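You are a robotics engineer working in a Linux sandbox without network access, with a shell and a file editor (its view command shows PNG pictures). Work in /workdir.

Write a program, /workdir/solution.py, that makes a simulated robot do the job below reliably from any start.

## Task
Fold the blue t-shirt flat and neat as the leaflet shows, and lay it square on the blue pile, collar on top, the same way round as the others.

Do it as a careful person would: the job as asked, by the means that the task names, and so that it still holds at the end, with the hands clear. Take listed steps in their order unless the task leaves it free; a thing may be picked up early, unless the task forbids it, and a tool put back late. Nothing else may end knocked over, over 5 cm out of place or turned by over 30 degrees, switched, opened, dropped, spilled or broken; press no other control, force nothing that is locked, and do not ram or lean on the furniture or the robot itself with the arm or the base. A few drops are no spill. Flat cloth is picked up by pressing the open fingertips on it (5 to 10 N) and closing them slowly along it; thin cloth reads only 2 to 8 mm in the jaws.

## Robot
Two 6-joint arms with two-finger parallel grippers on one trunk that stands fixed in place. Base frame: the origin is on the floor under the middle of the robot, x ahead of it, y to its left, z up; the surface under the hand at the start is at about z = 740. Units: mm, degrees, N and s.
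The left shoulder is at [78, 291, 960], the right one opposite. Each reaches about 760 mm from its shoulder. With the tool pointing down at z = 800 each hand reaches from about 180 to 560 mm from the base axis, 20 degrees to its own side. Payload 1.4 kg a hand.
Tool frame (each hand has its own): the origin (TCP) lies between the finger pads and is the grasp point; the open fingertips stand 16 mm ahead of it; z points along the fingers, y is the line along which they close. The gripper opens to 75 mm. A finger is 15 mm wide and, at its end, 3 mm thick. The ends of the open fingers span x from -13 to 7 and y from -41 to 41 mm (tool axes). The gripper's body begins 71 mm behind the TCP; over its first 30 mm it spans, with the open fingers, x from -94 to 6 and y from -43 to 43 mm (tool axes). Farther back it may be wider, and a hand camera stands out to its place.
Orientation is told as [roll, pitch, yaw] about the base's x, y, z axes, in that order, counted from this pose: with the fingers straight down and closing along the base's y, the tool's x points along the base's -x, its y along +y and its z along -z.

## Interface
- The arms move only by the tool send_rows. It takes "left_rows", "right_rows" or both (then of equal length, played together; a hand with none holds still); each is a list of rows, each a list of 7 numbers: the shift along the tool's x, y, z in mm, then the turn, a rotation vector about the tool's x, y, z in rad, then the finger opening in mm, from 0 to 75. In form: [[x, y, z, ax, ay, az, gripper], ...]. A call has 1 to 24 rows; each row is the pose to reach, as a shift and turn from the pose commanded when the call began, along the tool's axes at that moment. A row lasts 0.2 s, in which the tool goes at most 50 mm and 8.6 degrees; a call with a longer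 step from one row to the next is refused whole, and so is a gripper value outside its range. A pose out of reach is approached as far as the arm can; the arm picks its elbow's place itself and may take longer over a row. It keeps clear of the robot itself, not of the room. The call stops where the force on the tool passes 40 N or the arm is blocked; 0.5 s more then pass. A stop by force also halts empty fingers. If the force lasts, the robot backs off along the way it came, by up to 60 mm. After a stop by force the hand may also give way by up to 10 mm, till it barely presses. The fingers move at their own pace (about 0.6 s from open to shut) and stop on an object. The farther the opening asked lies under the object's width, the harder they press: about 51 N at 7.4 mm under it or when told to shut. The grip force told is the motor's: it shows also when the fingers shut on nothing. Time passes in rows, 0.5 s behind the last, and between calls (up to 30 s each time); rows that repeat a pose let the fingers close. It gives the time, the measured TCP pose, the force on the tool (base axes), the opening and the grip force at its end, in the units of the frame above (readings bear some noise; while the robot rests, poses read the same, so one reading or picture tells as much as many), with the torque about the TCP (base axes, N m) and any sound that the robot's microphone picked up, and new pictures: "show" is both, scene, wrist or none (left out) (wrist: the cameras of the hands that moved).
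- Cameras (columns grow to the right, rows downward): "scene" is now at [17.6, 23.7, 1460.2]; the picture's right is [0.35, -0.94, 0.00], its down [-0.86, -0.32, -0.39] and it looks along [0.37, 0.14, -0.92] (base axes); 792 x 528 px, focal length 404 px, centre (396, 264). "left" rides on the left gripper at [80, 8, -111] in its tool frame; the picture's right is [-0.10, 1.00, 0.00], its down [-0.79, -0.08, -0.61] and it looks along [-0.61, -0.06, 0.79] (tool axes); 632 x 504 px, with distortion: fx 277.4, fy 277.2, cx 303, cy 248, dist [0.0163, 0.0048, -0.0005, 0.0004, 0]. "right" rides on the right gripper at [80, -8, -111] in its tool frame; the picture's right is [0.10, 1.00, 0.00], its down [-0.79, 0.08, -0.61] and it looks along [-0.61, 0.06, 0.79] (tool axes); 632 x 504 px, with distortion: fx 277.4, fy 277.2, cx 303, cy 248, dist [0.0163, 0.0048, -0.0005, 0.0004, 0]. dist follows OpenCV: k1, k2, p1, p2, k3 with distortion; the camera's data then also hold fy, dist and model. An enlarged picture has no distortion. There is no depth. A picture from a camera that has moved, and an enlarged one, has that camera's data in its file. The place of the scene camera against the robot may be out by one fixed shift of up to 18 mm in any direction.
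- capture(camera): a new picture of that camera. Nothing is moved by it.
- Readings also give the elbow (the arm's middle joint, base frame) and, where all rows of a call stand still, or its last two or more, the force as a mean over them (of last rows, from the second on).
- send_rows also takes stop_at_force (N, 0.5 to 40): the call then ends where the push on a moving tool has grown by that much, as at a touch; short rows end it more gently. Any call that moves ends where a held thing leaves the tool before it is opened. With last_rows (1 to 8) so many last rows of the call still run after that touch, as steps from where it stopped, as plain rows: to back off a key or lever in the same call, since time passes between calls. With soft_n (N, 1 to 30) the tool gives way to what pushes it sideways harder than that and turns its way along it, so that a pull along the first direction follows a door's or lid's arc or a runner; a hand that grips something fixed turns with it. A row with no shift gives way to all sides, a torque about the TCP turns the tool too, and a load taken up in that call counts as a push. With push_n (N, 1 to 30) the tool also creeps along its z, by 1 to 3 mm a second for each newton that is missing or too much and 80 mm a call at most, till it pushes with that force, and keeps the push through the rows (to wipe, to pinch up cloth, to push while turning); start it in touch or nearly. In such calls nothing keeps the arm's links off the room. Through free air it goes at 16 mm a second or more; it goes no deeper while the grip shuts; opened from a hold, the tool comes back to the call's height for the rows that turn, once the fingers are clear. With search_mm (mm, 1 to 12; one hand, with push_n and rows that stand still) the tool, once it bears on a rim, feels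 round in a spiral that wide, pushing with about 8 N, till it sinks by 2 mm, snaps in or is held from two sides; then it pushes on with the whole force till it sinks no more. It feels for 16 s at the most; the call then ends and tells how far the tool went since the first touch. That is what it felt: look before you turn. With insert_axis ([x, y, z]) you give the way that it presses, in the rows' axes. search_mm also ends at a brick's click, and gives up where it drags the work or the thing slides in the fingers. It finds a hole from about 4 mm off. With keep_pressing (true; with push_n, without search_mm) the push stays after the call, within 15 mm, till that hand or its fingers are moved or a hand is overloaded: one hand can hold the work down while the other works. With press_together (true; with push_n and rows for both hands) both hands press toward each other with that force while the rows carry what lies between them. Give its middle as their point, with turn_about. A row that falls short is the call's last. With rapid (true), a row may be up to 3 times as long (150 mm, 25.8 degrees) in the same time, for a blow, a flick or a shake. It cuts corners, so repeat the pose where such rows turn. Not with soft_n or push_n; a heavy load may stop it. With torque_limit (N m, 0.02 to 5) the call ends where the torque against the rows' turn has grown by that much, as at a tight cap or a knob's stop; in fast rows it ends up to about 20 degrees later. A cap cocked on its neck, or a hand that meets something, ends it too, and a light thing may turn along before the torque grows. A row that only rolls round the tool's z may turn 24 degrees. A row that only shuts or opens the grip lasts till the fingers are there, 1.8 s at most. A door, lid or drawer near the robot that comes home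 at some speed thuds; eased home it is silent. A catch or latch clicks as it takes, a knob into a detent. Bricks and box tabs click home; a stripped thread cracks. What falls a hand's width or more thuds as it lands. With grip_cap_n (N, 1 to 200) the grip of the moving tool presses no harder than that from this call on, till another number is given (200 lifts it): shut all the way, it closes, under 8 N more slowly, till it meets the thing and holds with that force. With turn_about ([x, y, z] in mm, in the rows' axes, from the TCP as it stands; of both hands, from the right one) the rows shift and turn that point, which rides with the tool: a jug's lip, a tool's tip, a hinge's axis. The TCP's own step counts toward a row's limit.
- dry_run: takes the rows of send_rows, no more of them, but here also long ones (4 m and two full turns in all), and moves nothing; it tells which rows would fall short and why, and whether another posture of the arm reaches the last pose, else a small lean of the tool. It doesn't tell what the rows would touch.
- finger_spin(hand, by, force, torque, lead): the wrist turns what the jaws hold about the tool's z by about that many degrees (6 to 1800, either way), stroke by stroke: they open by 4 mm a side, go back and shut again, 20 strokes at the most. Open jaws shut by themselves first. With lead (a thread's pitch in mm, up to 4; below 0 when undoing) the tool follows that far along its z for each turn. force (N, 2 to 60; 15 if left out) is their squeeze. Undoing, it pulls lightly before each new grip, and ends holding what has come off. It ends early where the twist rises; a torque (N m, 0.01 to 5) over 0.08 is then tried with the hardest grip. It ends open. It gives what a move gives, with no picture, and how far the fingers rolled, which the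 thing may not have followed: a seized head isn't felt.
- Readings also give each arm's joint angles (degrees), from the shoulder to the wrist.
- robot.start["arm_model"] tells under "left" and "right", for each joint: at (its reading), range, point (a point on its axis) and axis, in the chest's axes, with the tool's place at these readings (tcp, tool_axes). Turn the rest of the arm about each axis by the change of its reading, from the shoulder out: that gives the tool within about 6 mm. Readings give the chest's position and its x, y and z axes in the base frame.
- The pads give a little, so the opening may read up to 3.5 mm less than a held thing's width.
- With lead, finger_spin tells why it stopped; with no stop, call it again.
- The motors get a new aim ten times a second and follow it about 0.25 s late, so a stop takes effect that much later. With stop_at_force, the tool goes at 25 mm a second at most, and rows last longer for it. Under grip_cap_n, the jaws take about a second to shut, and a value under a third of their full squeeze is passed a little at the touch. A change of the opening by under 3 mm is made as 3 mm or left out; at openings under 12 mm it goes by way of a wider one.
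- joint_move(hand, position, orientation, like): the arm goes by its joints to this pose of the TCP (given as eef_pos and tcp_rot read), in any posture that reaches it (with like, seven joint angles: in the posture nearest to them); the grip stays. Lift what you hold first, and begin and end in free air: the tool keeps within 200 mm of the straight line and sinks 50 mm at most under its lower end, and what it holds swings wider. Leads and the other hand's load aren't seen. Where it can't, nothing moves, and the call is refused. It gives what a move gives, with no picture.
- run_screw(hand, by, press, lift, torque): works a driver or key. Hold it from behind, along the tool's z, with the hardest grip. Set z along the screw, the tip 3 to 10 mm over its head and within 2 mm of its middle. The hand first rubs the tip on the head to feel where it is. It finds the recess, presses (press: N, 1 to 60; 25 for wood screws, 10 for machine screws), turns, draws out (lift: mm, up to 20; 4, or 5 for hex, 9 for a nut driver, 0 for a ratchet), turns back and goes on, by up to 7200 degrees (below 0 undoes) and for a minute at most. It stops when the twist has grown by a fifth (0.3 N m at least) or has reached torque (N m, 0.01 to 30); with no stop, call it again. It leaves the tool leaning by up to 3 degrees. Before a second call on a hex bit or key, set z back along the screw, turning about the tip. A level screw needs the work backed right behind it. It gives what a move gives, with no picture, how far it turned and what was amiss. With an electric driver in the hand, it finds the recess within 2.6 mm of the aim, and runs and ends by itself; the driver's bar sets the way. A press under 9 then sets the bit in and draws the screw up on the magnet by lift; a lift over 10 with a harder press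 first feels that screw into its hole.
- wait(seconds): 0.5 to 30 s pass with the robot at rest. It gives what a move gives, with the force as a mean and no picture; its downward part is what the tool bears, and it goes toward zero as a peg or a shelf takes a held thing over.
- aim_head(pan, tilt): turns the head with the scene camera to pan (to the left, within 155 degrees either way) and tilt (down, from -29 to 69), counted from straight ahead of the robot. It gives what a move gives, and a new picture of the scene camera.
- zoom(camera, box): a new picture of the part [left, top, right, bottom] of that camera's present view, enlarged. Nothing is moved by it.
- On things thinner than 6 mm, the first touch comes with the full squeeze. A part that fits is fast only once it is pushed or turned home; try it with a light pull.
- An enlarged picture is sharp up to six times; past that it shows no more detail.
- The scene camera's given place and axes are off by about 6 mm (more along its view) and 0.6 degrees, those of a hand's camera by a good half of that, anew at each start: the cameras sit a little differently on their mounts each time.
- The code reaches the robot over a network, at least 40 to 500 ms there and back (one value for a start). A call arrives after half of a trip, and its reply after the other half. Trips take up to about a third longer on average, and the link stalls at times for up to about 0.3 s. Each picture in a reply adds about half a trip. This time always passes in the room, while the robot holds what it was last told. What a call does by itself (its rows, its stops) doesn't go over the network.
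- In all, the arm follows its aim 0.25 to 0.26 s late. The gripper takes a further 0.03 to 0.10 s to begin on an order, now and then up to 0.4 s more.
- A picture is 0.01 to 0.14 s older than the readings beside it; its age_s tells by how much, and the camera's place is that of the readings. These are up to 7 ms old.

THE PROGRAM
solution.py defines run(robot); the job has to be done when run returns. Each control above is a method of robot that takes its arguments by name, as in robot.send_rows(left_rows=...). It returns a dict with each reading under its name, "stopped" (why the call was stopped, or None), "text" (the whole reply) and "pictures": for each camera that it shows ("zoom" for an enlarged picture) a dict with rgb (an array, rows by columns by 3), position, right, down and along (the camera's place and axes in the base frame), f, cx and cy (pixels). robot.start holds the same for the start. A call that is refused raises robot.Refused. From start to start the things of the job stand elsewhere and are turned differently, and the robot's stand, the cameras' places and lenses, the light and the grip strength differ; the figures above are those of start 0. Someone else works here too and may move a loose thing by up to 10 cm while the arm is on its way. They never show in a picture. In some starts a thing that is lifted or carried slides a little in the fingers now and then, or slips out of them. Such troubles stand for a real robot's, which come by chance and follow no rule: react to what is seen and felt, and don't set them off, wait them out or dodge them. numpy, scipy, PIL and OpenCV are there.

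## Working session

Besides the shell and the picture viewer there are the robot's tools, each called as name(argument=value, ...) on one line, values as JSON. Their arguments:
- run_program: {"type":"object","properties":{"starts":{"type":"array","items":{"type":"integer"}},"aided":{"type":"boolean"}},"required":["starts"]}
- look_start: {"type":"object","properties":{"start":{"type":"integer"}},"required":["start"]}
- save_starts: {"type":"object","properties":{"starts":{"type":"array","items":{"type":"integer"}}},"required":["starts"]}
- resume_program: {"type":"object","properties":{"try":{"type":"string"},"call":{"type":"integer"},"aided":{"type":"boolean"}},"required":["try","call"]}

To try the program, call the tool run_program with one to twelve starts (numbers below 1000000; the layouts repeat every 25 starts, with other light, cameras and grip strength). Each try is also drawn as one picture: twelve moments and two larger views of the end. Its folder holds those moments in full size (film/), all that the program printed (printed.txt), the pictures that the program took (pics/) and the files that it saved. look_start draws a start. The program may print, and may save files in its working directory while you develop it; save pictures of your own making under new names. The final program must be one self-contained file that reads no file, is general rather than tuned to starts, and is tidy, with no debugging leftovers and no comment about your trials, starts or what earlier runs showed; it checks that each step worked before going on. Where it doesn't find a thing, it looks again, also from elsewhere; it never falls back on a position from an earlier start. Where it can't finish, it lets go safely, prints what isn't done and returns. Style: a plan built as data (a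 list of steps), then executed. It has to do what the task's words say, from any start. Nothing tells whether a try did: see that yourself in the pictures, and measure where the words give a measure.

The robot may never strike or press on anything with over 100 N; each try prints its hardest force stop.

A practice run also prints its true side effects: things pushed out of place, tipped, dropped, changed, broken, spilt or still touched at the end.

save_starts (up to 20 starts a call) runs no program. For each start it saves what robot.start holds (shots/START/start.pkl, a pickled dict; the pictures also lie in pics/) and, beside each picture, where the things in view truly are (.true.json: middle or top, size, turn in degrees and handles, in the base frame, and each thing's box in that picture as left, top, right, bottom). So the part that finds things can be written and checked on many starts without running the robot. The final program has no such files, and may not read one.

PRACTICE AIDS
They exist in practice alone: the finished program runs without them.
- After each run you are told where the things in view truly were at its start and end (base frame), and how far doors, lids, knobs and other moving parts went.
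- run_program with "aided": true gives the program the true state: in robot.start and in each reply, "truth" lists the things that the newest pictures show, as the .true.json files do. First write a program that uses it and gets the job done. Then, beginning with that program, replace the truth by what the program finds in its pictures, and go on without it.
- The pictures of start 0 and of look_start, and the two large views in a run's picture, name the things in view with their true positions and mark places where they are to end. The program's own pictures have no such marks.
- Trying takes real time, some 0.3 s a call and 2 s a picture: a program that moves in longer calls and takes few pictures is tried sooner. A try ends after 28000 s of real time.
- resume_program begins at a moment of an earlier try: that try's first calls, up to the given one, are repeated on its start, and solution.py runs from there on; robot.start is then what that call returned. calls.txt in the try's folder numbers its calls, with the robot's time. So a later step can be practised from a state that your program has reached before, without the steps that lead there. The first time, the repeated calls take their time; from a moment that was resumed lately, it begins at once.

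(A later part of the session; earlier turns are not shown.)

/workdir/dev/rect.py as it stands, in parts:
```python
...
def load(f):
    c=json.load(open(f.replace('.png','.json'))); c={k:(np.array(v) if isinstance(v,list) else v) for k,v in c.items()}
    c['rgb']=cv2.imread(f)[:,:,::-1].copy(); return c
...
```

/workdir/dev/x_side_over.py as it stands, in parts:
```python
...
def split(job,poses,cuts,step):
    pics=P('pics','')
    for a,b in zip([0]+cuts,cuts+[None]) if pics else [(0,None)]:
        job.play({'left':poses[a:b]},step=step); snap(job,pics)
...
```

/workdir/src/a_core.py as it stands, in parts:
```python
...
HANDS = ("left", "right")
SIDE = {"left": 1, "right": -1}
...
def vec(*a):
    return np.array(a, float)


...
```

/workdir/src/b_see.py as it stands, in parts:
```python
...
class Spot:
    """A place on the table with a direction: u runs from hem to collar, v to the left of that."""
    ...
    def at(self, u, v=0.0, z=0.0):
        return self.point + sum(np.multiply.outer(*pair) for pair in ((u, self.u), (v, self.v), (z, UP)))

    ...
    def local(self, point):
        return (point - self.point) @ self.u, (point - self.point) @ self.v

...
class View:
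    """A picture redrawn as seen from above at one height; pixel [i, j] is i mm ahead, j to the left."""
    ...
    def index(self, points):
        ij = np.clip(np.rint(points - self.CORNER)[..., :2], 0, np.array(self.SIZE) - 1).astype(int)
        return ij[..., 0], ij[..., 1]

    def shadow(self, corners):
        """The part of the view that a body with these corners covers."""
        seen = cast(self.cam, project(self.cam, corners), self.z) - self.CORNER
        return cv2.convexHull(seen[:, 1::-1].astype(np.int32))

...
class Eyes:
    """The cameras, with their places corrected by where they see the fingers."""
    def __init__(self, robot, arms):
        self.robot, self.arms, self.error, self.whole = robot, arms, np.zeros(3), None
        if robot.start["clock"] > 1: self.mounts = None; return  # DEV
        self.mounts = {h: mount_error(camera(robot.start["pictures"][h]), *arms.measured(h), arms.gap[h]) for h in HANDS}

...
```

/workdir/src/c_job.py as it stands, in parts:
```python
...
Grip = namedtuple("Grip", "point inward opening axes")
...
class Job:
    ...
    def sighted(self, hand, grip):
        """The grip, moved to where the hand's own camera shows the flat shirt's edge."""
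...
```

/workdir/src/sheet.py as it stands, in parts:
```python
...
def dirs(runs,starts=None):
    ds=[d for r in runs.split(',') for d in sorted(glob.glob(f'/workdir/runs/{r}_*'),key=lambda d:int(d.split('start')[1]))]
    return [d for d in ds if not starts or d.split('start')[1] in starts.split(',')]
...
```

```bash
cd /workdir/src; cat c_job.py
```

```text
# ---------------------------------------------------------------- the job

PARK = {h: (vec(130, 520 * SIDE[h], 965), ori(60 * SIDE[h])) for h in HANDS}
HEAD_POSES = [(12, 64), (25, 58), (0, 58)]
WORK_AREA = Spot((465, 100), 0).corners(295, 500)
GYRATION = 110.0                    # mean radius at which the table bears the pile

# A pinch: where the inner finger stands, the way from the outer finger to it, the opening, the tool's axes.
Grip = namedtuple("Grip", "point inward opening axes")


def glide(start, goal):
    """Spots along the steady bend that leads from the start to the goal."""
    by = wrap(goal.angle - start.angle)
    chord = goal.point - start.point
    share = np.linspace(0, 1, int(np.linalg.norm(chord) / 15) + 2)
    length = share * np.sinc(share * by / 360) / np.sinc(by / 360)
    return [Spot(start.point + turn(UP, (s - 1) * by / 2) @ chord * k, start.angle + s * by) for s, k in zip(share, length)]


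def push_line(start, goal):
    """For pushing the pile along that bend: the heading into the side to push on, the push's skew, and its place."""
    by = wrap(goal.angle - start.angle)
    u, v = start.moved(0, 0, by / 2).local(goal.point)
    side = 90 * round(np.degrees(np.arctan2(v, u)) / 90)
    skew = np.arctan2(v, u) - np.radians(side)
    lever = GYRATION**2 * np.radians(by) / max(np.hypot(u, v), 1)
    return side, np.degrees(skew), -(lever + PILE[side // 90 % 2] * np.sin(skew)) / np.cos(skew)


class Job:
    def __init__(self, robot):
        self.arms = Arms(robot)
        self.eyes = Eyes(robot, self.arms)
        self.shirt = self.pile = self.packet = None     # at the hem's middle, the pile's and the fold's
        self.first_side = self.near_edge = self.print_to_middle = None

    # ------------------------------------------------------------ finding things

    def survey(self):
        self.arms.travel(PARK)
        for pose in HEAD_POSES:
            self.eyes.aim(*pose)
            self.picture = self.eyes.zoom(WORK_AREA)
            if self.locate():
                return
        raise Failed("the shirt and the pile were not both found")

    def locate(self):
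        cam = self.eyes.corrected(self.picture)
        mark, score = View(cam, PILE[2]).find_print()
        log("pile", mark, score)  # DEV
        if score < 0.5:
            return False
        self.set_pile(mark.moved(PRINT_TO_PILE))
        view = View(cam, 2).without(self.pile)
        piece = view.piece()
        self.shirt, score = view.match_outline(OUTLINE, Spot((piece.min(0) + piece.max(0)) / 2, 0).moved(-NECK / 2))
        log("shirt", self.shirt, score)  # DEV
        return score > 0.4

    def set_pile(self, spot):
        self.pile = spot
        self.arms.obstacles["pile"] = (self.pile.point, turn(UP, self.pile.angle), np.array(PILE))

    def calibrate(self):
        """Set the camera's height by the shirt's size, and its place by the fingertips held over the shirt."""
        view = View(self.eyes.corrected(self.picture), 2)
        scale = max(np.arange(0.955, 1.046, 0.005), key=lambda s: view.match_outline(OUTLINE * s, self.shirt, 8, 1)[1])
        self.eyes.error[2] = (view.cam["position"][2] - view.z) * (1 - 1 / scale)
        for ahead in (430, 460, 400):
            tips = {h: self.shirt.at(ahead - self.shirt.point[0], 70 * SIDE[h]) for h in HANDS}
            tips = {h: p + (view.cam["position"] - p) * 0.105 for h, p in tips.items()}
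            axes = {h: turn(vec(0, 1, 0), 12) @ ori(-90 * SIDE[h], 35) for h in HANDS}
            self.arms.travel({h: (tips[h], axes[h]) for h in HANDS}, dict.fromkeys(HANDS, 0))
            errors = [e for h in HANDS if (e := self.eyes.fingertip_error(*self.arms.measured(h))) is not None]
            log("scale", scale, "tips", errors)  # DEV
            if len(errors) == 2 and np.linalg.norm(errors[0] - errors[1]) < 28:
                break
        else:
            raise Failed("the fingertips were not seen clearly")
        self.eyes.error += np.mean(errors, 0)
        if not self.locate():
            raise Failed("the shirt and the pile were not both found")
        self.near_edge = self.shirt.point[0]
        self.first_side = -1 if self.shirt.point[1] > 0 else 1
        frame = turn(vec(0, 1, 0), 30)      # the leaflet leans back behind the shirt's left shoulder
        self.arms.obstacles["leaflet"] = (self.shirt.at(NECK, 435) + frame @ vec(50, 0, 150), frame, vec(50, 300, 160))

    def look(self, spot, half_length, half_width, height):
        """Take the arms out of the way and look at the cloth about this spot."""
        self.arms.travel(PARK)
        return self.eyes.view(spot.corners(half_length, half_width), height).without(self.pile)

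    # ------------------------------------------------------------ taking and leaving cloth

    def grip_at(self, hand, point, inward, opening, spread, other=None):
        """The roomiest pinch that closes within the spread of the inward heading."""
        off, flip, tilt = grid(np.arange(-spread, spread + 1, 5.0), [-90, 90], np.arange(-35, 38, 5.0))
        axes, ways = ori(inward + off + flip, tilt), np.array([heading(inward + a) for a in off])
        eye = axes @ CAMERA_IN_TOOL     # the stand must not hide the fingertips from the hand's camera
        blind = point[0] - 18 + eye[:, 0] * np.minimum(85 / eye[:, 2], 1) < PLATE[1][0] - 8
        middle = point - ways * opening / 2
        tips = np.stack([middle - 4 * UP, point - 4 * UP + 0 * ways, middle + 50 * UP], 1)
        balls = other and posture(OTHER[hand], other.point, other.axes)[2]
        i, room = self.arms.choose(hand, tips, np.repeat(axes[:, None], 3, 1), abs(off) + 0.3 * abs(tilt) + 500 * blind, balls)
        log("grip", hand, point, "off", off[i], "yaw", inward + off[i] + flip[i], "tilt", tilt[i], "room", round(room))  # DEV
        return Grip(point, ways[i], opening, axes[i])

    def sighted(self, hand, grip):
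        """The grip, moved to where the hand's own camera shows the flat shirt's edge."""
        u, v = self.shirt.local(grip.point)
        edge = LEFT_HALF[np.linalg.norm(LEFT_HALF - (u, abs(v)), axis=1) < 115] * (1, np.sign(v))
        seen, score = self.eyes.edge_near(hand, edge[abs(edge[:, 1]) > 105], self.shirt)
        log("sighted", hand, np.array(self.shirt.local(seen.point)), score)  # DEV
        if score < 0.7:
            return grip
        return grip._replace(point=seen.at(u, v))

    def pinch(self, grips, force=4.5, sight=False):
        """Press the open fingertips on the cloth and draw the outer ones in. True if all hands hold it."""
        arms = self.arms
        middle = {h: g.point - g.inward * g.opening / 2 for h, g in grips.items()}
        arms.travel({h: (middle[h] + 55 * UP, g.axes) for h, g in grips.items()}, {h: g.opening for h, g in grips.items()})
        hands = list(grips)
        if sight:
            arms.move({h: [(middle[h] + 18 * UP, None, None)] for h in hands}, show="wrist")
            middle = {h: self.sighted(h, g).point - g.inward * g.opening / 2 for h, g in grips.items()}
        for attempt in range(3):
            arms.move({h: [(middle[h] + (z + arms.droop(h, grips[h].opening)) * UP, None, grips[h].opening) for z in (18, 9)]
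                       for h in hands})
            arms.press(hands, force + 2.5 * attempt)
            shares = np.minimum(np.arange(1, 10) / 7, 1)
            arms.move({h: [(arms.aim[h][0] + grips[h].inward * grips[h].opening / 2 * s, None, grips[h].opening * (1 - s))
                           for s in shares] for h in hands})
            hands = [h for h in hands if not arms.holds(h, 1.3 - 0.4 * attempt)]
            if not hands:
                return True
            log("MISSED", hands)  # DEV
            arms.shift(dict.fromkeys(hands, 25 * UP))
            middle = {h: middle[h] + 4 * grips[h].inward for h in hands}
        return False

    def play(self, poses, **options):
        self.arms.move(poses, **options)
        if not all(map(self.arms.holds, poses)):
            raise Failed("the cloth slipped out of the fingers")

    def carry(self, tips, **options):
        """Carry the pinched cloth along {hand: tips}."""
        self.play(self.arms.course(tips, {h: self.arms.aim[h][1] for h in tips}), **options)

    def abreast(self, stations, apart):
        """Poses of two hands that face each other and close along u, at stations (spot, height, pitch, give).

        The hands lean away from the robot, by the same angle times each station's give, as far as reach asks."""
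        tilts, best = np.arange(10, 56, 5.0), None
        tips = {h: np.array([spot.at(0, apart * SIDE[h], z) for spot, z, *_ in stations]) for h in HANDS}
        for lean in range(0, 61, 10):
            axes = {h: np.stack([turn(spot.v, pitch - give * lean) @ ori(spot.angle - 90 * SIDE[h], tilts)
                                 for spot, _, pitch, give in stations], 1) for h in HANDS}
            (left, left_balls), (right, right_balls) = (self.arms.slack(h, tips[h], axes[h]) for h in HANDS)
            room = np.minimum(np.minimum.outer(left.min(-1), right.min(-1)),
                              arm_gap(left_balls[:, None], right_balls).min(-1) - 10)
            merit = np.minimum(room, 12) - 0.1 * (np.add.outer(abs(tilts - 30), abs(tilts - 30)) + lean)
            picks = np.unravel_index(merit.argmax(), merit.shape)
            if best is None or merit.max() > best[0]:
                best = merit.max(), {h: [(p, a, None) for p, a in zip(tips[h], axes[h][i])] for h, i in zip(HANDS, picks)}
                note = tilts[list(picks)], lean, round(room[picks])  # DEV
        log("abreast", *note[:2], "room", note[2])  # DEV
        return best[1]

    def let_go(self, sweeps, opening, axes=None):
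        """Open, stroke the pinched part flat and lift the hands off."""
        tips = {h: self.arms.aim[h][0] + self.arms.droop(h, opening) * UP for h in sweeps}
        self.arms.move({h: [(tips[h], None, opening)] * 2 + [(tips[h] + by, None, None)] for h, by in sweeps.items()}, step=12)
        self.arms.lift(list(sweeps))

    def lay(self, tips, sweeps, opening, wanted=None):
        """Carry the cloth along {hand: tips} and leave it there."""
        count = len(next(iter(tips.values())))
        poses = self.arms.course({h: np.r_[tips[h], [tips[h][-1] + sweeps[h]]] for h in tips},
                                 wanted or {h: self.arms.aim[h][1] for h in tips},
                                 np.minimum(np.arange(1, count + 2) / count, 1))
        self.play({h: poses[h][:-1] for h in poses})
        self.let_go(sweeps, opening)

    # ------------------------------------------------------------ the leaflet's steps

    def fold_side(self, order):
        """One hand takes the sleeve and the other the side by the hem; both lay them over the back."""
        side, shirt = self.first_side * order, self.shirt
        far, near = HANDS[::side]
        inward, outward = shirt.angle - 90 * side, shirt.v * side
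        low = max(P("UN", 20), 190 - shirt.at(0, 132 * side)[0])
        wide = P("ON", 34)
        grips = {far: self.grip_at(far, shirt.at(P("UF", 330), P("VF", 226) * side), inward, P("OF", 30), 45)}
        grips[near] = self.grip_at(near, shirt.at(low, (P("VN", 167) - wide) * side), inward, wide, 20, grips[far])
        grips[far] = self.grip_at(far, grips[far].point, inward, P("OF", 30), 45, grips[near])
        if not self.pinch(grips, P("PF", 5.5), sight=True):
            raise Failed("the side could not be pinched")
        # The first side also draws the shirt toward the middle, where both hands reach the second.
        pull = max(-side * shirt.point[1] - np.interp(shirt.point[0], (200, 295), (28, 0)), 0) * (order > 0)
        t = np.linspace(0, np.pi, P("N", 24) + 1)[1:]
        tips = {}
        for h, way, arch, clear in ((far, P("DF", 266), P("HF", 115), 55 if side > 0 else 15), (near, P("DN", 70), P("HN", 38), 10)):
            height = np.maximum(arch * np.sin(t) + 3 + (P("EN", 15) - 3) * t / np.pi, clear * (t < 1.5) * (pull > 8))
            start = self.arms.measured(h)[0] * (1, 1, 0) + self.arms.ground[h] * UP
            tips[h] = start + np.outer(pull + way / 2 * (np.cos(t) - 1), outward) + np.outer(height, UP)
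        _D["film"] = P("film", 0)  # DEV
        if pull > 8:
            self.carry({h: np.linspace(self.arms.measured(h)[0] + 8 * UP, tips[h][0], 6) for h in tips}, step=12)
        self.lay(tips, {far: -outward * P("SWF", 25), near: -outward * P("SWN", 20)}, 24)
        _D["film"] = 0  # DEV
        self.shirt = shirt.moved(0, side * (pull + 8))

    def check_first_side(self):
        view = self.look(self.shirt.moved(NECK / 2), 260, 300, 3)
        rest = OUTLINE[OUTLINE[:, 1] * self.first_side < 70]
        self.shirt, score = view.match_outline(rest, self.shirt)
        edge = view.reach(self.shirt.at(np.linspace(50, 410, 10)), self.shirt.v * self.first_side)
        log("half", self.shirt, score, edge)  # DEV
        if score < 0.4 or edge.max() > 125:
            raise Failed("the first side does not lie folded in")

    def check_strip(self):
        view = self.look(self.shirt.moved(NECK / 2), 260, 200, 6)
        strip, widths = view.band(self.shirt, np.linspace(50, 400, 15))
        neck = np.median(view.reach(strip.at(350, np.linspace(-20, 20, 5)), strip.u)) + 350
        hem = -np.median(view.reach(strip.at(100, np.linspace(-60, 60, 7)), -strip.u)) + 100
        self.shirt = strip.moved(hem if strip.at(hem)[0] > view.hidden_to else neck - NECK)
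        log("strip", self.shirt, "length", neck - hem, widths)  # DEV
        if widths.max() > 230:
            raise Failed("the sides do not lie folded in")

    def draw_clear(self):
        """Slide the strip away by its neck, till there is room for the hands at the hem."""
        short = 222 - self.shirt.at(0, vec(-62, 62))[:, 0].min()
        if short < 4:
            return
        start, best = self.shirt.at(NECK - 26), None
        for h in HANDS:
            way = start - arm_base(h)
            tilt, spin = grid(np.arange(0, 61, 5.0), np.arange(-90, 91, 15.0))
            axes = ori(np.degrees(np.arctan2(way[1], way[0])), tilt, spin)
            tips = self.shirt.at(*grid(NECK - 26 + vec(0, short), [0], [0, 50]))
            i, room = self.arms.choose(h, tips, np.repeat(axes[:, None], 4, 1), 0.3 * tilt + 0.05 * abs(spin))
            best = max(filter(None, [best, (min(room, 15) - tilt[i] / 10, h, axes[i])]), key=lambda b: b[0])
        log("drag", best[:2], short)  # DEV
        _, hand, axes = best
        self.arms.travel({hand: (start + 50 * UP, axes)}, {hand: 0})
        self.arms.move({hand: [(start + 9 * UP, None, None)]})
        self.arms.press([hand], 4)
        self.arms.shift({hand: short * self.shirt.u}, step=8)
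        self.arms.lift([hand])
        self.shirt = self.shirt.moved(short)
        self.check_strip()

    def facing(self, spot, pitch=0.0):
        """Axes for two hands that face each other across the spot and close along its u."""
        return {h: turn(spot.v, pitch) @ ori(spot.angle - 90 * SIDE[h], 30) for h in HANDS}

    def fold_hem(self):
        """Both hands raise the hem, draw the strip in, and lay the hem on the collar."""
        shirt, apart, axes = self.shirt, P("HV", 58), self.facing(self.shirt)
        if not self.pinch({h: Grip(shirt.at(32, apart * SIDE[h]), shirt.u, 36, axes[h]) for h in HANDS}):
            raise Failed("the hem could not be pinched")
        top = Spot((230, np.clip(shirt.point[1], -40, 40)), shirt.angle)
        self.carry({h: np.linspace(self.arms.aim[h][0], top.at(0, apart * SIDE[h], 190), 9)[1:] for h in HANDS}, step=20)
        view = self.eyes.view(top.moved(280).corners(110, 140), 3)
        neck = 240 + np.median(view.reach(top.at(240, np.linspace(-20, 20, 5)), top.u))
        log("neck", neck)  # DEV
        if not 255 < neck < 360:
            raise Failed("the collar is not where the raised hem should have drawn it")
        t = np.linspace(0, np.pi / 2, 13)[1:]
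        self.lay({h: top.at((neck - P("HS", 54)) * np.sin(t), apart * SIDE[h], 30 + 160 * np.cos(t)) for h in HANDS},
                 dict.fromkeys(HANDS, 25 * top.u), 24, self.facing(top, 15))
        self.packet = top.moved(neck - 210)

    def check_packet(self):
        view = self.look(self.packet.moved(110), 190, 190, 10)
        packet, widths = view.band(self.packet, np.linspace(35, 175, 11))
        across = packet.at(100, np.linspace(-65, 65, 9))
        back, ahead = np.median(view.reach(across, -packet.u)), np.median(view.reach(across, packet.u))
        self.packet, self.length = packet.moved(100 - back), back + ahead
        log("packet", self.packet, "length", back + ahead, widths)  # DEV
        if widths.max() > 235 or not 170 < back + ahead < 270:
            raise Failed("the shirt is not folded to the size of the pile")

    def turn_round(self):
        """The open fingertips bear on the packet and turn it, so that its fold lies away from the robot."""
        middle = self.packet.moved(self.length / 2)
        goal = Spot((max(self.near_edge + 105, 385), -75), 180 + self.landing().angle / 2)
        t, best = np.linspace(0, 1, 26), None
        tips = middle.point + np.outer(t, goal.point - middle.point)
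        for h in HANDS:
            way, first = grid([-1, 1], np.arange(-180, 180, 10.0))
            by = way * (way * (goal.angle - middle.angle) % 360 + P("LAG", 15))
            axes = ori((middle.angle + first)[:, None] + np.outer(by, t))
            i, room = self.arms.choose(h, tips, axes, abs(by) / 10)
            best = max(filter(None, [best, (min(room, 15) - abs(by[i]) / 10, h, axes[i], by[i])]), key=lambda b: b[0])
        _, hand, axes, by = best
        log("twirl", hand, by, best[0])  # DEV
        self.arms.travel({hand: (tips[0] + 70 * UP, axes[0])}, {hand: 75})
        self.arms.move({hand: [(tips[0] + 12 * UP, None, None)]})
        self.arms.press([hand], P("TF", 4))
        height = self.arms.aim[hand][0][2] - TABLE
        self.arms.move({hand: [(tip + height * UP, a, None) for tip, a in zip(tips, axes)]})
        self.arms.lift([hand], 70)
        self.packet = goal.moved(-self.length / 2)

    # ------------------------------------------------------------ onto the pile

    def find_pile(self, guess, reach=120):
        mark, score = self.eyes.view(guess.corners(230, 230), PILE[2]).match_print(guess.moved(-PRINT_TO_PILE), reach, 40)
        log("pile", mark.moved(PRINT_TO_PILE), score)  # DEV
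        if score < 0.5:
            raise Failed("the pile is not in sight")
        self.set_pile(mark.moved(PRINT_TO_PILE))

    def landing(self):
        """A place for the pile that both hands reach, and that an easy push brings it to."""
        def effort(spot):
            _, skew, offset = push_line(self.pile, spot)
            return (skew / 25) ** 2 + (offset / 50) ** 2 + ((spot.point[0] - 390) / 50) ** 2 + ((spot.angle + 8) / 15) ** 2
        return min((Spot((x, P("LY", 175)), angle) for x in np.arange(max(self.near_edge + 110, 350), 450, 10)
                    for angle in range(-25, 11, 5)), key=effort)

    def slide(self, goal, leans):
        """The left hand's open fingers push the pile over the table by one of its sides."""
        pile, arms = self.pile, self.arms
        side, _, offset = push_line(pile, goal)
        half, across = PILE[:2][::-1 if side % 180 else 1]
        offset = np.clip(offset, 58 - across, across - 58)
        faces = [s.moved(0, 0, side).moved(-half - 8, offset) for s in glide(pile, goal)]
        tips = np.array([faces[0].at(-22)] + [f.point for f in faces])
        lean, spin, roll = grid(leans, [0, 180], [0, -5, 5, -10, 10])
        axes = ori(np.array([f.angle for f in faces[:1] + faces]), lean[:, None], spin[:, None])
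        axes = np.array([[turn(f.u, r) for f in faces[:1] + faces] for r in roll]) @ axes
        del arms.obstacles["pile"]
        i, room = arms.choose("left", tips, axes, 0.3 * abs(lean - leans[0]) + (180 - spin) / 30 + 2 * abs(roll))
        log("slide", pile, goal, "side", side, "skew", _, "offset", offset, "lean", lean[i], "spin", spin[i], "roll", roll[i], "room", round(room))  # DEV
        self.set_pile(pile)
        arms.travel({"left": (tips[0] + 95 * UP, axes[i, 0])}, {"left": 75})
        arms.move({"left": [(tips[0] + (7 + arms.droop("left", 75)) * UP, None, None)]})
        arms.press(["left"], 3)
        tips[:, 2] = arms.measured("left")[0][2] + P("PH", 3)
        arms.move({"left": [(tip, a, None) for tip, a in zip(tips, axes[i])]}, step=P("PV", 16))
        self.set_pile(goal)
        arms.move({"left": [(tips[-1] - 22 * faces[-1].u + z * UP, None, None) for z in (0, 95)]})
        arms.travel(PARK)

    def fetch_pile(self):
        """The pile stands beyond the right hand's reach: slide it nearer for the laying."""
        self.find_pile(self.pile)
        self.home = self.pile
        self.slide(self.landing(), [0, -10, 10, -20, 20, -30])
        self.find_pile(self.pile)

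    def turn_over(self):
        """Both hands lift the packet by its fold and lay it on the pile from the collar's end, face up."""
        fold, pile, opening = self.packet.moved(0, 0, 180), self.pile, P("FO", 44)
        fold.angle = wrap(fold.angle)
        depth = opening - 8
        end, high = pile.moved(depth - self.length / 2 + P("DU", 0), P("DV", 0)), PILE[2] + self.length - depth + P("CLR", 18)
        t = np.linspace(0, 1, 13)
        along, height = 100 * (2 - np.sin(t * np.pi / 2) - t), PILE[2] + P("EZ", 22) + 72 * (np.cos(t * np.pi / 2) + 1 - t)
        scoop = P("FS", 8)
        stations = [(fold.moved(-depth), 0, scoop, 0), (fold.moved(-depth - 20), 80, scoop, 0.2),
                    (fold.moved(-depth - 50), high, 0, 0.7), (end.moved(205), high, 0, 1)]
        stations += [(end.moved(a), z, -P("EP", 10) * s, 1 - s) for a, z, s in zip(along, height, t)]
        poses = self.abreast(stations, P("FV", 60))
        if not self.pinch({h: Grip(poses[h][0][0], -fold.u, opening, poses[h][0][1]) for h in HANDS}):
            raise Failed("the fold could not be pinched")
        self.play({h: poses[h][1:4] for h in HANDS}, step=25, hold=1)
        if P("pics", 0): self.eyes.zoom(pile.corners(190, 190, 200))  # DEV
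        self.play({h: poses[h][4:] for h in HANDS})
        if P("pics", 0): self.eyes.zoom(pile.corners(190, 190, 200))  # DEV
        self.let_go(dict.fromkeys(HANDS, -P("SW", 25) * end.u), P("REL", 30))

    def check_pile(self):
        self.arms.travel(PARK)
        view = self.eyes.view(self.pile.corners(170, 170), 62)
        mark, score = view.match_print(self.pile, 70, 40)
        log("on pile", np.array(self.pile.local(mark.point)), wrap(mark.angle - self.pile.angle), score)  # DEV
        self.print_to_pile = (*mark.local(self.pile.point), self.pile.angle - mark.angle)
        self.mark = mark

    def return_pile(self):
        mark = self.home.moved(*self.pile.local(self.mark.point), self.mark.angle - self.pile.angle)
        self.slide(self.home, [20, 30, 10])
        mark, score = self.eyes.view(self.home.corners(200, 200), 62).match_print(mark, 70, 30)
        self.set_pile(mark.moved(*self.print_to_pile))
        log("home", np.array(self.home.local(self.pile.point)), self.pile.angle - self.home.angle, score)  # DEV


PLAN = [
    ("find the shirt and the pile", Job.survey),
    ("set the camera by the fingertips", Job.calibrate),
    ("fold the first side and sleeve in", Job.fold_side, 1),
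    ("check the first side", Job.check_first_side),
    ("fold the second side and sleeve in", Job.fold_side, -1),
    ("check both sides", Job.check_strip),
    ("make room at the hem", Job.draw_clear),
    ("fold the hem to the collar", Job.fold_hem),
    ("check the packet's size", Job.check_packet),
    ("turn the packet round", Job.turn_round),
    ("check the packet again", Job.check_packet),
    ("slide the pile within reach of both hands", Job.fetch_pile),
    ("turn the packet over onto the pile", Job.turn_over),
    ("check how it lies", Job.check_pile),
    ("slide the pile back to its place", Job.return_pile),
]


def run(robot):
    job = Job(robot)
    first = dev_begin(job, robot)  # DEV
    for done, (name, step, *arguments) in enumerate(PLAN):
        if dev_step(job, done, first, name): continue  # DEV
        try:
            step(job, *arguments)
        except (Failed, robot.Refused) as trouble:
            log("FAILED", name, trouble)  # DEV
            print(f"Stopped, as {trouble}. Not done: " + "; ".join(s[0] for s in PLAN[done:]))
            return
    print("The shirt is folded and lies on the pile.")
```

```bash
cd /workdir/src; cat dev_head.py x_dev.py mk.py; cat brief.sh; cat sheet.py; cat pin.py
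```

```text
import warnings; warnings.filterwarnings('ignore')
import numpy as _np, pickle as _pk, base64 as _b64
_np.set_printoptions(precision=1,suppress=True,linewidth=250,legacy='1.25')
_LOG=open('log.txt','w')
def log(*a): print(*[round(float(x),2) if isinstance(x,(float,_np.floating)) else x for x in a],file=_LOG,flush=True)
_D={'calls':0,'par':{},'truth':None}
def P(name,default): return _D['par'].get(name,default)
def trace(s,hs):
    L=s.last
    for h in hs:
        m,R=s.measured(h); e=Rotation.from_matrix(R@DOWN).as_euler('ZYX',degrees=True)*[1,-1,1]
        log(f"  t={L['clock']} {h[0]} aim {s.aim[h][0]} err {m-s.aim[h][0]} ori {e.round()} F {L[h+'_force']} gap {L[h+'_finger_gap']}")
    for l in L['text'].split('\n'):
        k=l.split(':')[0]
        if l and not any(k.endswith(x) for x in('clock','mean force','stops so far','eef_pos','tcp_rot','_force','torque','finger_gap','joint angles','elbow','chest position','chest axes','tilt',"z of")): log('>',l)
class _Spy:
    def __init__(s,r): s.r=r; s.start=r.start; s.Refused=r.Refused
    def __getattr__(s,n):
        def f(**k):
            if n=='send_rows' and _D.get('film'): k['show']=P('show','wrist')
            out=getattr(s.r,n)(**k); _D['calls']+=1
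            if n=='zoom':
                log('zoom call',_D['calls'],_D.get('name'))
                for t in out.get('truth',[]):
                    if t['name']=='blue t-shirt': log('  TRUTH c',t['centre'],'own',t['own_corners'],'top',t['top_z'],'neck',t['neck'],'corners',t['corners'])
                    elif t['name']=='folded blue t-shirt' and t['centre'][2]>762: log('  TRUTH pile',t['centre'],t['yaw']+90,t['tilt'])
            return out
        return f
def dev_begin(job,robot):
    job.arms.robot=job.eyes.robot=_Spy(robot)
    key=min(STATES,key=lambda k:abs(k-robot.start['clock']),default=None)
    if key is not None and robot.start['clock']>1:
        st=_pk.loads(_b64.b64decode(STATES[key])); _D['calls']=st['calls']
        for k,v in st['job'].items(): setattr(job,k,Spot(*v[1:]) if isinstance(v,tuple) and v[0]=='S' else v)
        job.eyes.error=st['error']; job.eyes.mounts=st.get('mounts',job.eyes.mounts); job.arms.obstacles=st['obstacles']; job.arms.gap=st['gap']; job.eyes.whole={**st['whole'],'rgb':_np.zeros((528,792,3))}; job.arms.aim=st['aim']
        _D['layout']=st['layout']; return st['step']
    return 0
def dev_step(job,i,first,name):
    if i<first or i>STOP: return True
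    if i==2: _D['layout']=int(_np.argmin([_np.abs(_np.r_[job.shirt.point[:2],job.pile.point[:2],job.pile.angle*2]-_np.array(l)*[1,1,1,1,2]).sum() for l in LAYOUTS]))
    _D['par']={**COMMON,**VARIANTS.get(_D.get('layout'),{})}; _D['name']=name
    L=job.arms.last
    st=dict(step=i,calls=_D['calls'],job={k:('S',v.point,v.angle) if isinstance(v,Spot) else v for k,v in vars(job).items() if k not in('arms','eyes','picture')},error=job.eyes.error,mounts=job.eyes.mounts,obstacles=job.arms.obstacles,gap=job.arms.gap,aim=job.arms.aim,layout=_D.get('layout'),whole={k:v for k,v in (job.eyes.whole or {}).items() if k!='rgb'})
    log('STEP',i,name,'call',_D['calls'],'t',L['clock'],*(('layout',_D['layout'],_D['par'],'error',job.eyes.error) if i==max(first,2) else ()))
    with open('states.txt','a') as f: print(i,_D['calls'],_b64.b64encode(_pk.dumps(st)).decode(),file=f)
    return False
LAYOUTS=[(253,33,532,446,1),(197,0,331,366,20),(174,13,356,450,-21),(197,0,373,442,-25),(216,-137,464,295,-27),(219,-78,427,356,-16),(177,-23,387,432,10),(170,61,353,452,1),(297,50,528,471,28),(177,-25,427,434,23),(200,-157,385,347,-13),(197,0,345,402,12),(297,100,468,488,30),(176,24,374,436,-11),(297,100,423,475,0),(225,-54,470,322,16),(197,0,400,425,-18),(266,63,397,413,-6),(200,46,376,472,-17),(178,-51,327,365,-23),(180,-54,367,316,12),(197,0,407,397,-10),(247,50,467,448,24),(172,48,348,474,10),(222,120,407,493,19)]
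Job.length=215
"""mk.py [final] | [STOP=n] [COMMON={..}] [VARIANTS={..}] [R=run_dir:step,...]"""
import sys,re,os
os.chdir('/workdir/src')
body=''.join(open(f).read() for f in('a_core.py','b_see.py','c_job.py'))
if sys.argv[1:2]==['final']:
    body=''.join(l for l in body.splitlines(True) if '# DEV' not in l)
    assert not re.search(r'\bP\("',body)
    body=re.sub(r'\n{4,}','\n\n\n',body)
    open(sys.argv[2] if len(sys.argv)>2 else '../solution.py','w').write(body); sys.exit()
o=dict(STOP='99',COMMON='{}',VARIANTS='{}',R=''); o.update(a.split('=',1) for a in sys.argv[1:])
S={}
for r in filter(None,o['R'].split(',')):
    d,step=r.split(':'); d='/workdir/runs/'+d
    i,call,blob=[l.split() for l in open(d+'/states.txt') if l.split()[0]==step][0]
    t=[float(l.split()[1]) for l in open(d+'/calls.txt') if l.split()[0]==call][0]; S[t]=blob; print('resume',d,'call',call,'t',t)
open('../solution.py','w').write(open('dev_head.py').read()+f"STOP={o['STOP']}\nCOMMON={o['COMMON']}\nVARIANTS={o['VARIANTS']}\nSTATES={S}\n"+body+open('x_dev.py').read())
for d in $(ls -d /workdir/runs/$1_* | sort -t t -k3 -n); do echo "== ${d##*/} $(grep -h '^STEP 2' $d/log.txt | grep -o '{.*}')"; grep -h "${2:-^half\|^strip\|MISSED\|^> \|^sighted\|FAILED}" $d/log.txt | cut -c1-170 | awk '/^sighted|^MISSED/{printf "%s; ",$0; next}{print}'; done
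"""sheet.py RUN steps(comma; step index[:nth zoom]) x0 x1 y0 y1 scale cols z [starts]  -- top views of the zooms taken in those steps"""
import sys,glob,re,cv2,numpy as np
sys.path.insert(0,'/workdir/dev'); from rect import load,top
def zooms(d):
    out={}; step=None; fs=sorted(glob.glob(d+'/pics/*zoom.png')); i=0; err=np.zeros(3)
    for l in open(d+'/log.txt'):
        if l.startswith('STEP'):
            step=int(l.split()[1])
            if 'error [' in l: err=np.array(l.split('error [')[1].split(']')[0].split(),float)
        if l.startswith('zoom call'):
            if i<len(fs): out.setdefault(step,[]).append(fs[i])
            i+=1
    return out,err
def dirs(runs,starts=None):
    ds=[d for r in runs.split(',') for d in sorted(glob.glob(f'/workdir/runs/{r}_*'),key=lambda d:int(d.split('start')[1]))]
    return [d for d in ds if not starts or d.split('start')[1] in starts.split(',')]
if __name__=='__main__':
    x0,x1,y0,y1=map(int,sys.argv[3:7]); s=float(sys.argv[7]); cols=int(sys.argv[8]); z=float(sys.argv[9]); ims=[]
    for d in dirs(sys.argv[1],sys.argv[10] if len(sys.argv)>10 else None):
        Z,err=zooms(d)
        for st in sys.argv[2].split(','):
            k,n=(list(map(int,st.split(':')))+[0])[:2]
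            try: c=load(Z[k][n])
            except (KeyError,IndexError): continue
            c['position']=c['position']-err; im=top(c,z,x0,x1,y0,y1,s); im=(255*(im/255.)**.8).astype(np.uint8)
            cv2.putText(im,d.split('/')[-1].replace('_start','/')+':'+st,(30,30),0,.5,(255,255,0),2); ims.append(im)
    while len(ims)%cols: ims.append(ims[0]*0)
    cv2.imwrite('/workdir/pics/m.png',np.vstack([np.hstack(ims[i:i+cols]) for i in range(0,len(ims),cols)])[:,:,::-1])
import sys,re
from sheet import *
# pin.py RUN steps : one line per pinch
for d in dirs(sys.argv[1],sys.argv[3] if len(sys.argv)>3 else None):
    step=None; prev={}
    for l in open(d+'/log.txt'):
        if l.startswith('STEP'): step=l.split()[1]
        m=re.match(r'  t=(\S+) (\w) aim \[(.*?)\] err \[(.*?)\] ori \[(.*?)\] F \[(.*?)\] gap (\S+)',l)
        if m:
            h=m[2]; r=dict(aim=np.array(m[3].split(),float),err=np.array(m[4].split(),float),ori=m[5].replace('.','').split(),F=np.array(m[6].split(','),float),gap=float(m[7]))
            p=prev.get(h)
            if p and p['gap']>20 and r['gap']<9 and r['aim'][2]<775 and step in sys.argv[2].split(','):
                print(d.split('start')[1].rjust(3),step,h,'xy',p['aim'][:2].round(),'z',p['aim'][2].round(),'meas',(p['aim'][2]+p['err'][2]).round(1),'F',p['F'][2],'ori',*p['ori'],'-> F',r['F'][2],'err',r['err'].round(),'gap',r['gap'])
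            prev[h]=r
```

```bash
cd /workdir/src; bash brief.sh 036 '^sighted\|MISSED\|^half\|^strip\|FAILED'; ls /workdir/runs/036_start3/pics; cat /workdir/runs/036_start3/pics/*left.json | head -50; cat /workdir/dev/rect.py
```

```text
== 036_start1 {'N': 16}
sighted right [ 0.4 -3.6] 0.87; sighted left [10.8 14.5] 0.75; MISSED ['left']; half Spot((188.1,-21.1),1.4) 0.61 [78.5 81.5 80.5 79.5 77.5 76.5 76.5 71.5 80.5 86.5]
sighted left [5.3 6.4] 0.91; sighted right [2.  8.4] 0.82; strip Spot((174.2,-6.8),-0.5) length 424.0 [173. 174. 171. 169. 167. 165. 163. 160. 157. 156. 152. 146. 150. 152. 153.]
== 036_start2 {'N': 16}
sighted right [-3.4 -7.9] 0.92; sighted left [-11.4 -14.5] 0.81; half Spot((165.4,13.4),-3.0) 0.61 [88.5 88.5 87.5 86.5 85.5 83.5 82.5 82.5 81.5 80.5]
sighted left [ 7.1 -1.6] 0.86; sighted right [-5.9  9.9] 0.85; strip Spot((149.3,20.5),-0.6) length 406.0 [175. 185. 183. 181. 179. 175. 175. 174. 173. 173. 173. 174. 174. 173. 171.]
== 036_start3 {'N': 44}
sighted left [-1.  18.2] 0.83; sighted right [ 20.3 -38.7] 0.73; MISSED ['right']; MISSED ['right']; MISSED ['right']; FAILED fold the first side and sleeve in the side could not be pinched
== 036_start7 {'N': 24, 'HF': 138, 'HN': 45}
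sighted right [-12.2  -0.6] 0.92; sighted left [-11.3  -7.3] 0.84; half Spot((153.8,22.5),0.2) 0.57 [84.5 80.5 82.5 87.5 88.5 87.5 86.5 88.5 86.5 85.5]
sighted left [-0.2  5.4] 0.93; sighted right [-3.2  4.7] 0.86; strip Spot((135.2,29.8),-0.9) length 385.0 [158. 158. 163. 168. 171. 170. 169. 167. 165. 163. 162. 159. 156. 152. 151.]
== 036_start8 {'N': 44}
sighted right [-23.1  -5.1] 0.73; sighted left [-7.4 -0.5] 0.91; half Spot((291.0,-10.0),2.3) 0.84 [91.5 90.5 86.5 84.5 81.5 81.5 80.5 78.5 77.5 75.5]
sighted left [1.5 2.7] 0.85; sighted right [11.7 -7.4] 0.83; MISSED ['right']; strip Spot((283.2,-3.1),3.4) length 426.0 [170. 167. 166. 166. 165. 165. 163. 163. 161. 161. 157. 156. 161. 166. 167.]
== 036_start9 {'N': 44, 'HF': 85, 'HN': 30}
sighted left [3.6 3.2] 0.93; sighted right [0.4 2. ] 0.82; half Spot((166.8,-19.9),1.4) 0.62 [82.5 82.5 81.5 80.5 79.5 78.5 76.5 75.5 74.5 70.5]
sighted right [-0.1 -6. ] 0.9; sighted left [ -2.7 -11.9] 0.84; strip Spot((149.2,-17.1),-1.7) length 401.0 [163. 157. 155. 161. 165. 168. 170. 170. 171. 171. 171. 170. 168. 167. 162.]
== 036_start11 {'N': 24, 'HF': 138, 'HN': 45}
sighted right [ 2.8 -1.3] 0.9; sighted left [ 17.2 -16.8] 0.67; MISSED ['left']; half Spot((186.8,-16.2),0.3) 0.61 [80.5 80.5 80.5 80.5 79.5 79.5 79.5 78.5 76.5 76.5]
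sighted left [0.8 6. ] 0.91; sighted right [ 2.8 -0.8] 0.83; strip Spot((178.2,-4.5),-0.3) length 425.0 [173. 173. 171. 168. 167. 165. 163. 162. 161. 157. 157. 155. 153. 149. 146.]
== 036_start15 {'N': 24, 'HF': 138, 'HN': 45}
sighted left [ 4.2 -0.8] 0.86; sighted right [-13.3  20.7] 0.88; half Spot((214.7,-15.0),-2.1) 0.88 [85.5 82.5 80.5 78.5 78.5 77.5 75.5 74.5 73.5 72.5]
sighted right [10.7 -3.2] 0.89; sighted left [ -1.3 -14.5] 0.88; strip Spot((216.7,-29.5),1.1) length 425.0 [176. 174. 170. 170. 170. 171. 171. 171. 170. 167. 168. 167. 167. 163. 161.]
== 036_start16 {'N': 44, 'HF': 85, 'HN': 30}
sighted right [ 1.5 -8.8] 0.9; sighted left [1.4 0.4] 0.86; half Spot((191.9,-6.7),0.5) 0.6 [93.5 92.5 91.5 90.5 88.5 87.5 86.5 85.5 80.5 88.5]
sighted left [3.5 1.4] 0.93; sighted right [ 16.2 -38.2] 0.76; strip Spot((178.5,-20.2),2.4) length 425.0 [156. 153. 153. 150. 145. 140. 138. 140. 141. 145. 151. 157. 161. 165. 175.]
== 036_start19 {'N': 44}
sighted left [-0.3  1.7] 0.88; sighted right [-5.5 17.5] 0.83; half Spot((166.4,-20.9),-1.7) 0.61 [97.5 94.5 92.5 90.5 88.5 87.5 86.5 86.5 86.5 82.5]
sighted right [13.9 -3. ] 0.88; sighted left [ 5.6 -7.3] 0.87; strip Spot((155.8,-23.4),-3.4) length 409.0 [188. 189. 186. 186. 184. 183. 182. 181. 179. 176. 176. 177. 176. 175. 174.]
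== 036_start22 {'N': 16}
sighted right [ 5.3 -0.4] 0.88; sighted left [7.3 1.1] 0.83; MISSED ['left']; half Spot((228.9,-0.6),2.8) 0.81 [74.5 75.5 77.5 77.5 78.5 78.5 79.5 79.5 80.5 82.5]
sighted left [9.8 3.7] 0.9; sighted right [5.5 2.3] 0.86; strip Spot((222.6,15.5),1.5) length 426.0 [170. 171. 171. 171. 169. 168. 168. 166. 166. 165. 166. 165. 166. 164. 162.]
== 036_start24 {'N': 44, 'HF': 85, 'HN': 30}
sighted right [ 1.5 -2.4] 0.93; sighted left [-5.1 -9.9] 0.88; half Spot((207.4,16.2),0.3) 0.85 [ 88.5  90.5  91.5  92.5  92.5  92.5  93.5  97.5  99.5 101.5]
sighted left [-1.5 -2.8] 0.93; sighted right [-3.2 13. ] 0.89; strip Spot((188.8,24.5),-0.9) length 424.0 [177. 179. 180. 180. 180. 180. 180. 180. 179. 176. 175. 176. 183. 189. 196.]
000_left.json
000_left.png
000_right.json
000_right.png
000_scene.json
000_scene.png
002_scene.json
002_scene.png
003_zoom.json
003_zoom.png
006_zoom.json
006_zoom.png
007_zoom.json
007_zoom.png
009_left.json
009_left.png
009_right.json
009_right.png
{"position": [235.5, 115.1, 1095.0], "right": [0.0993, 0.995, -0.0084], "down": [0.7874, -0.0734, 0.612], "along": [0.6083, -0.0674, -0.7909], "f": 277.4, "cx": 303.0, "cy": 248.0, "fy": 277.2, "dist": [0.0163, 0.0048, -0.0005, 0.0004, 0], "model": "radial", "age_s": 0.052}{"position": [444.9, 240.9, 885.8], "right": [0.1012, 0.9948, -0.0035], "down": [0.7846, -0.0776, 0.6152], "along": [0.6118, -0.0651, -0.7884], "f": 277.4, "cx": 303.0, "cy": 248.0, "fy": 277.2, "dist": [0.0163, 0.0048, -0.0005, 0.0004, 0], "model": "radial", "age_s": 0.028}import numpy as np,cv2,json,sys
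def load(f):
    c=json.load(open(f.replace('.png','.json'))); c={k:(np.array(v) if isinstance(v,list) else v) for k,v in c.items()}
    c['rgb']=cv2.imread(f)[:,:,::-1].copy(); return c
def proj(c,P):
    d=P-c['position']; z=d@c['along']; x=d@c['right']/z; y=d@c['down']/z
    if 'dist' in c:
        k1,k2,p1,p2,k3=c['dist']; r=x*x+y*y; s=1+k1*r+k2*r*r
        x,y=x*s+2*p1*x*y+p2*(r+2*x*x),y*s+p1*(r+2*y*y)+2*p2*x*y
    return np.stack([c['cx']+c['f']*x,c['cy']+c.get('fy',c['f'])*y],-1)
def top(c,z=742,x0=100,x1=820,y0=-450,y1=650,s=1.,grid=True):
    X,Y=np.meshgrid(np.arange(x1,x0,-1/s),np.arange(y1,y0,-1/s),indexing='ij')
    uv=proj(c,np.stack([X,Y,np.full_like(X,z)],-1)).astype(np.float32)
    im=cv2.remap(c['rgb'],uv[...,0],uv[...,1],cv2.INTER_CUBIC)
    if grid:
        for x in range(-(-x0//50)*50,x1,50):
            for y in range(-(-y0//50)*50,y1,50): cv2.circle(im,(int((y1-y)*s),int((x1-x)*s)),1,(255,0,0),-1)
            cv2.putText(im,str(x),(0,int((x1-x)*s)+4),0,.4,(255,255,255))
        for y in range(-(-y0//50)*50,y1,50): cv2.putText(im,str(y),(int((y1-y)*s)-12,12),0,.4,(255,255,255))
    return im
if __name__=='__main__':
    a=[int(v) for v in sys.argv[2:]]
    cv2.imwrite('/workdir/pics/m.png',top(load(sys.argv[1]),*a,s=1.4)[:,:,::-1])
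```

```bash
cd /workdir/src; cat > wsee.py <<'E'
"""wsee.py RUN starts -- top views of the wrist sightings with guess (white) and match (green)"""
import sys,glob,pickle,base64,os,numpy as np,cv2
from sheet import dirs,load
os.chdir('/tmp')
G={}
exec(open('/workdir/src/dev_head.py').read()+''.join(open('/workdir/src/'+f).read() for f in('a_core.py','b_see.py','c_job.py')),G)
globals().update({k:v for k,v in G.items() if not k.startswith('__')})
class A: pass
def cases(run,starts):
    for d in dirs(run,starts):
        S={int(l.split()[0]):pickle.loads(base64.b64decode(l.split()[2])) for l in open(d+'/states.txt')}
        fs=sorted(f for f in glob.glob(d+'/pics/*left.png') if '000_' not in f)
        for f,step in zip(fs,(2,4)):
            st=S[step]; shirt=Spot(*st['job']['shirt'][1:]); side=st['job']['first_side']*(1 if step==2 else -1)
            far,near=HANDS[::side]
            for h in (far,near):
                p=load(f.replace('left.png',h+'.png'))
                # tool pose from the camera's
                s=SIDE[h]; R=np.array([[-.1*s,1,0],[-.79,-.08*s,-.61],[-.61,-.06*s,.79]]); u_,_,v_=np.linalg.svd(R); R=u_@v_
                axes=np.array([p['right'],p['down'],p['along']]).T@R
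                tip=p['position']-axes@vec(80,8*s,-127)
                yield d.split('/')[-1][4:],step,h,h==far,side,shirt,st['mounts'],p,tip,axes
if __name__=='__main__':
    ims=[]
    for name,step,h,isfar,side,shirt,mounts,p,tip,axes in cases(sys.argv[1],sys.argv[2]):
        arms=A(); arms.measured=lambda h:(tip,axes); arms.gap={h:30 if isfar else 34}; arms.last={'pictures':{h:p}}
        eyes=Eyes.__new__(Eyes); eyes.arms=arms; eyes.mounts=mounts
        job=Job.__new__(Job); job.eyes=eyes; job.shirt=shirt; job.arms=arms
        low=max(20,190-shirt.at(0,132*side)[0])
        pt=shirt.at(330,226*side) if isfar else shirt.at(low,133*side)
        got={}
        orig=View.match_edge
        def spy(self,edge,guess,*a):
            r=orig(self,edge,guess,*a); got.update(view=self,edge=edge,r=r,a=a); return r
        View.match_edge=spy; job.sighted(h,Grip(pt,None,None,None)); View.match_edge=orig
        v=got['view']; im=v.rgb.copy(); im[v.blue]=im[v.blue]*0.7+np.array([0,0,75])
        if len(sys.argv)>3: im=v.rgb.copy()
        for sp,c in((shirt,(255,255,255)),(got['r'][0],(0,255,0))):
            im[v.index(sp.at(*got['edge'].T))]=c
        cv2.polylines(im,[v.shadow(got['a'][0])],True,(255,0,0))
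        i,j=v.index(pt); im=np.pad(im,((150,150),(150,150),(0,0)))[i+30:i+270,j+30:j+270][::-1,::-1].copy()
        cv2.putText(im,f"{name[5:]} {step} {h[0]} {np.array(shirt.local(got['r'][0].point)).round()} {got['r'][1]:.2f}",(2,12),0,.42,(255,255,0))
        ims.append(im)
    cols=8
    while len(ims)%cols: ims.append(ims[0]*0)
    cv2.imwrite('/workdir/pics/m.png',np.vstack([np.hstack(ims[i:i+cols]) for i in range(0,len(ims),cols)])[:,:,::-1])
E
python3 wsee.py 036 1,3,8,11,16,15,19,2 raw
```

```text
(no output)
```

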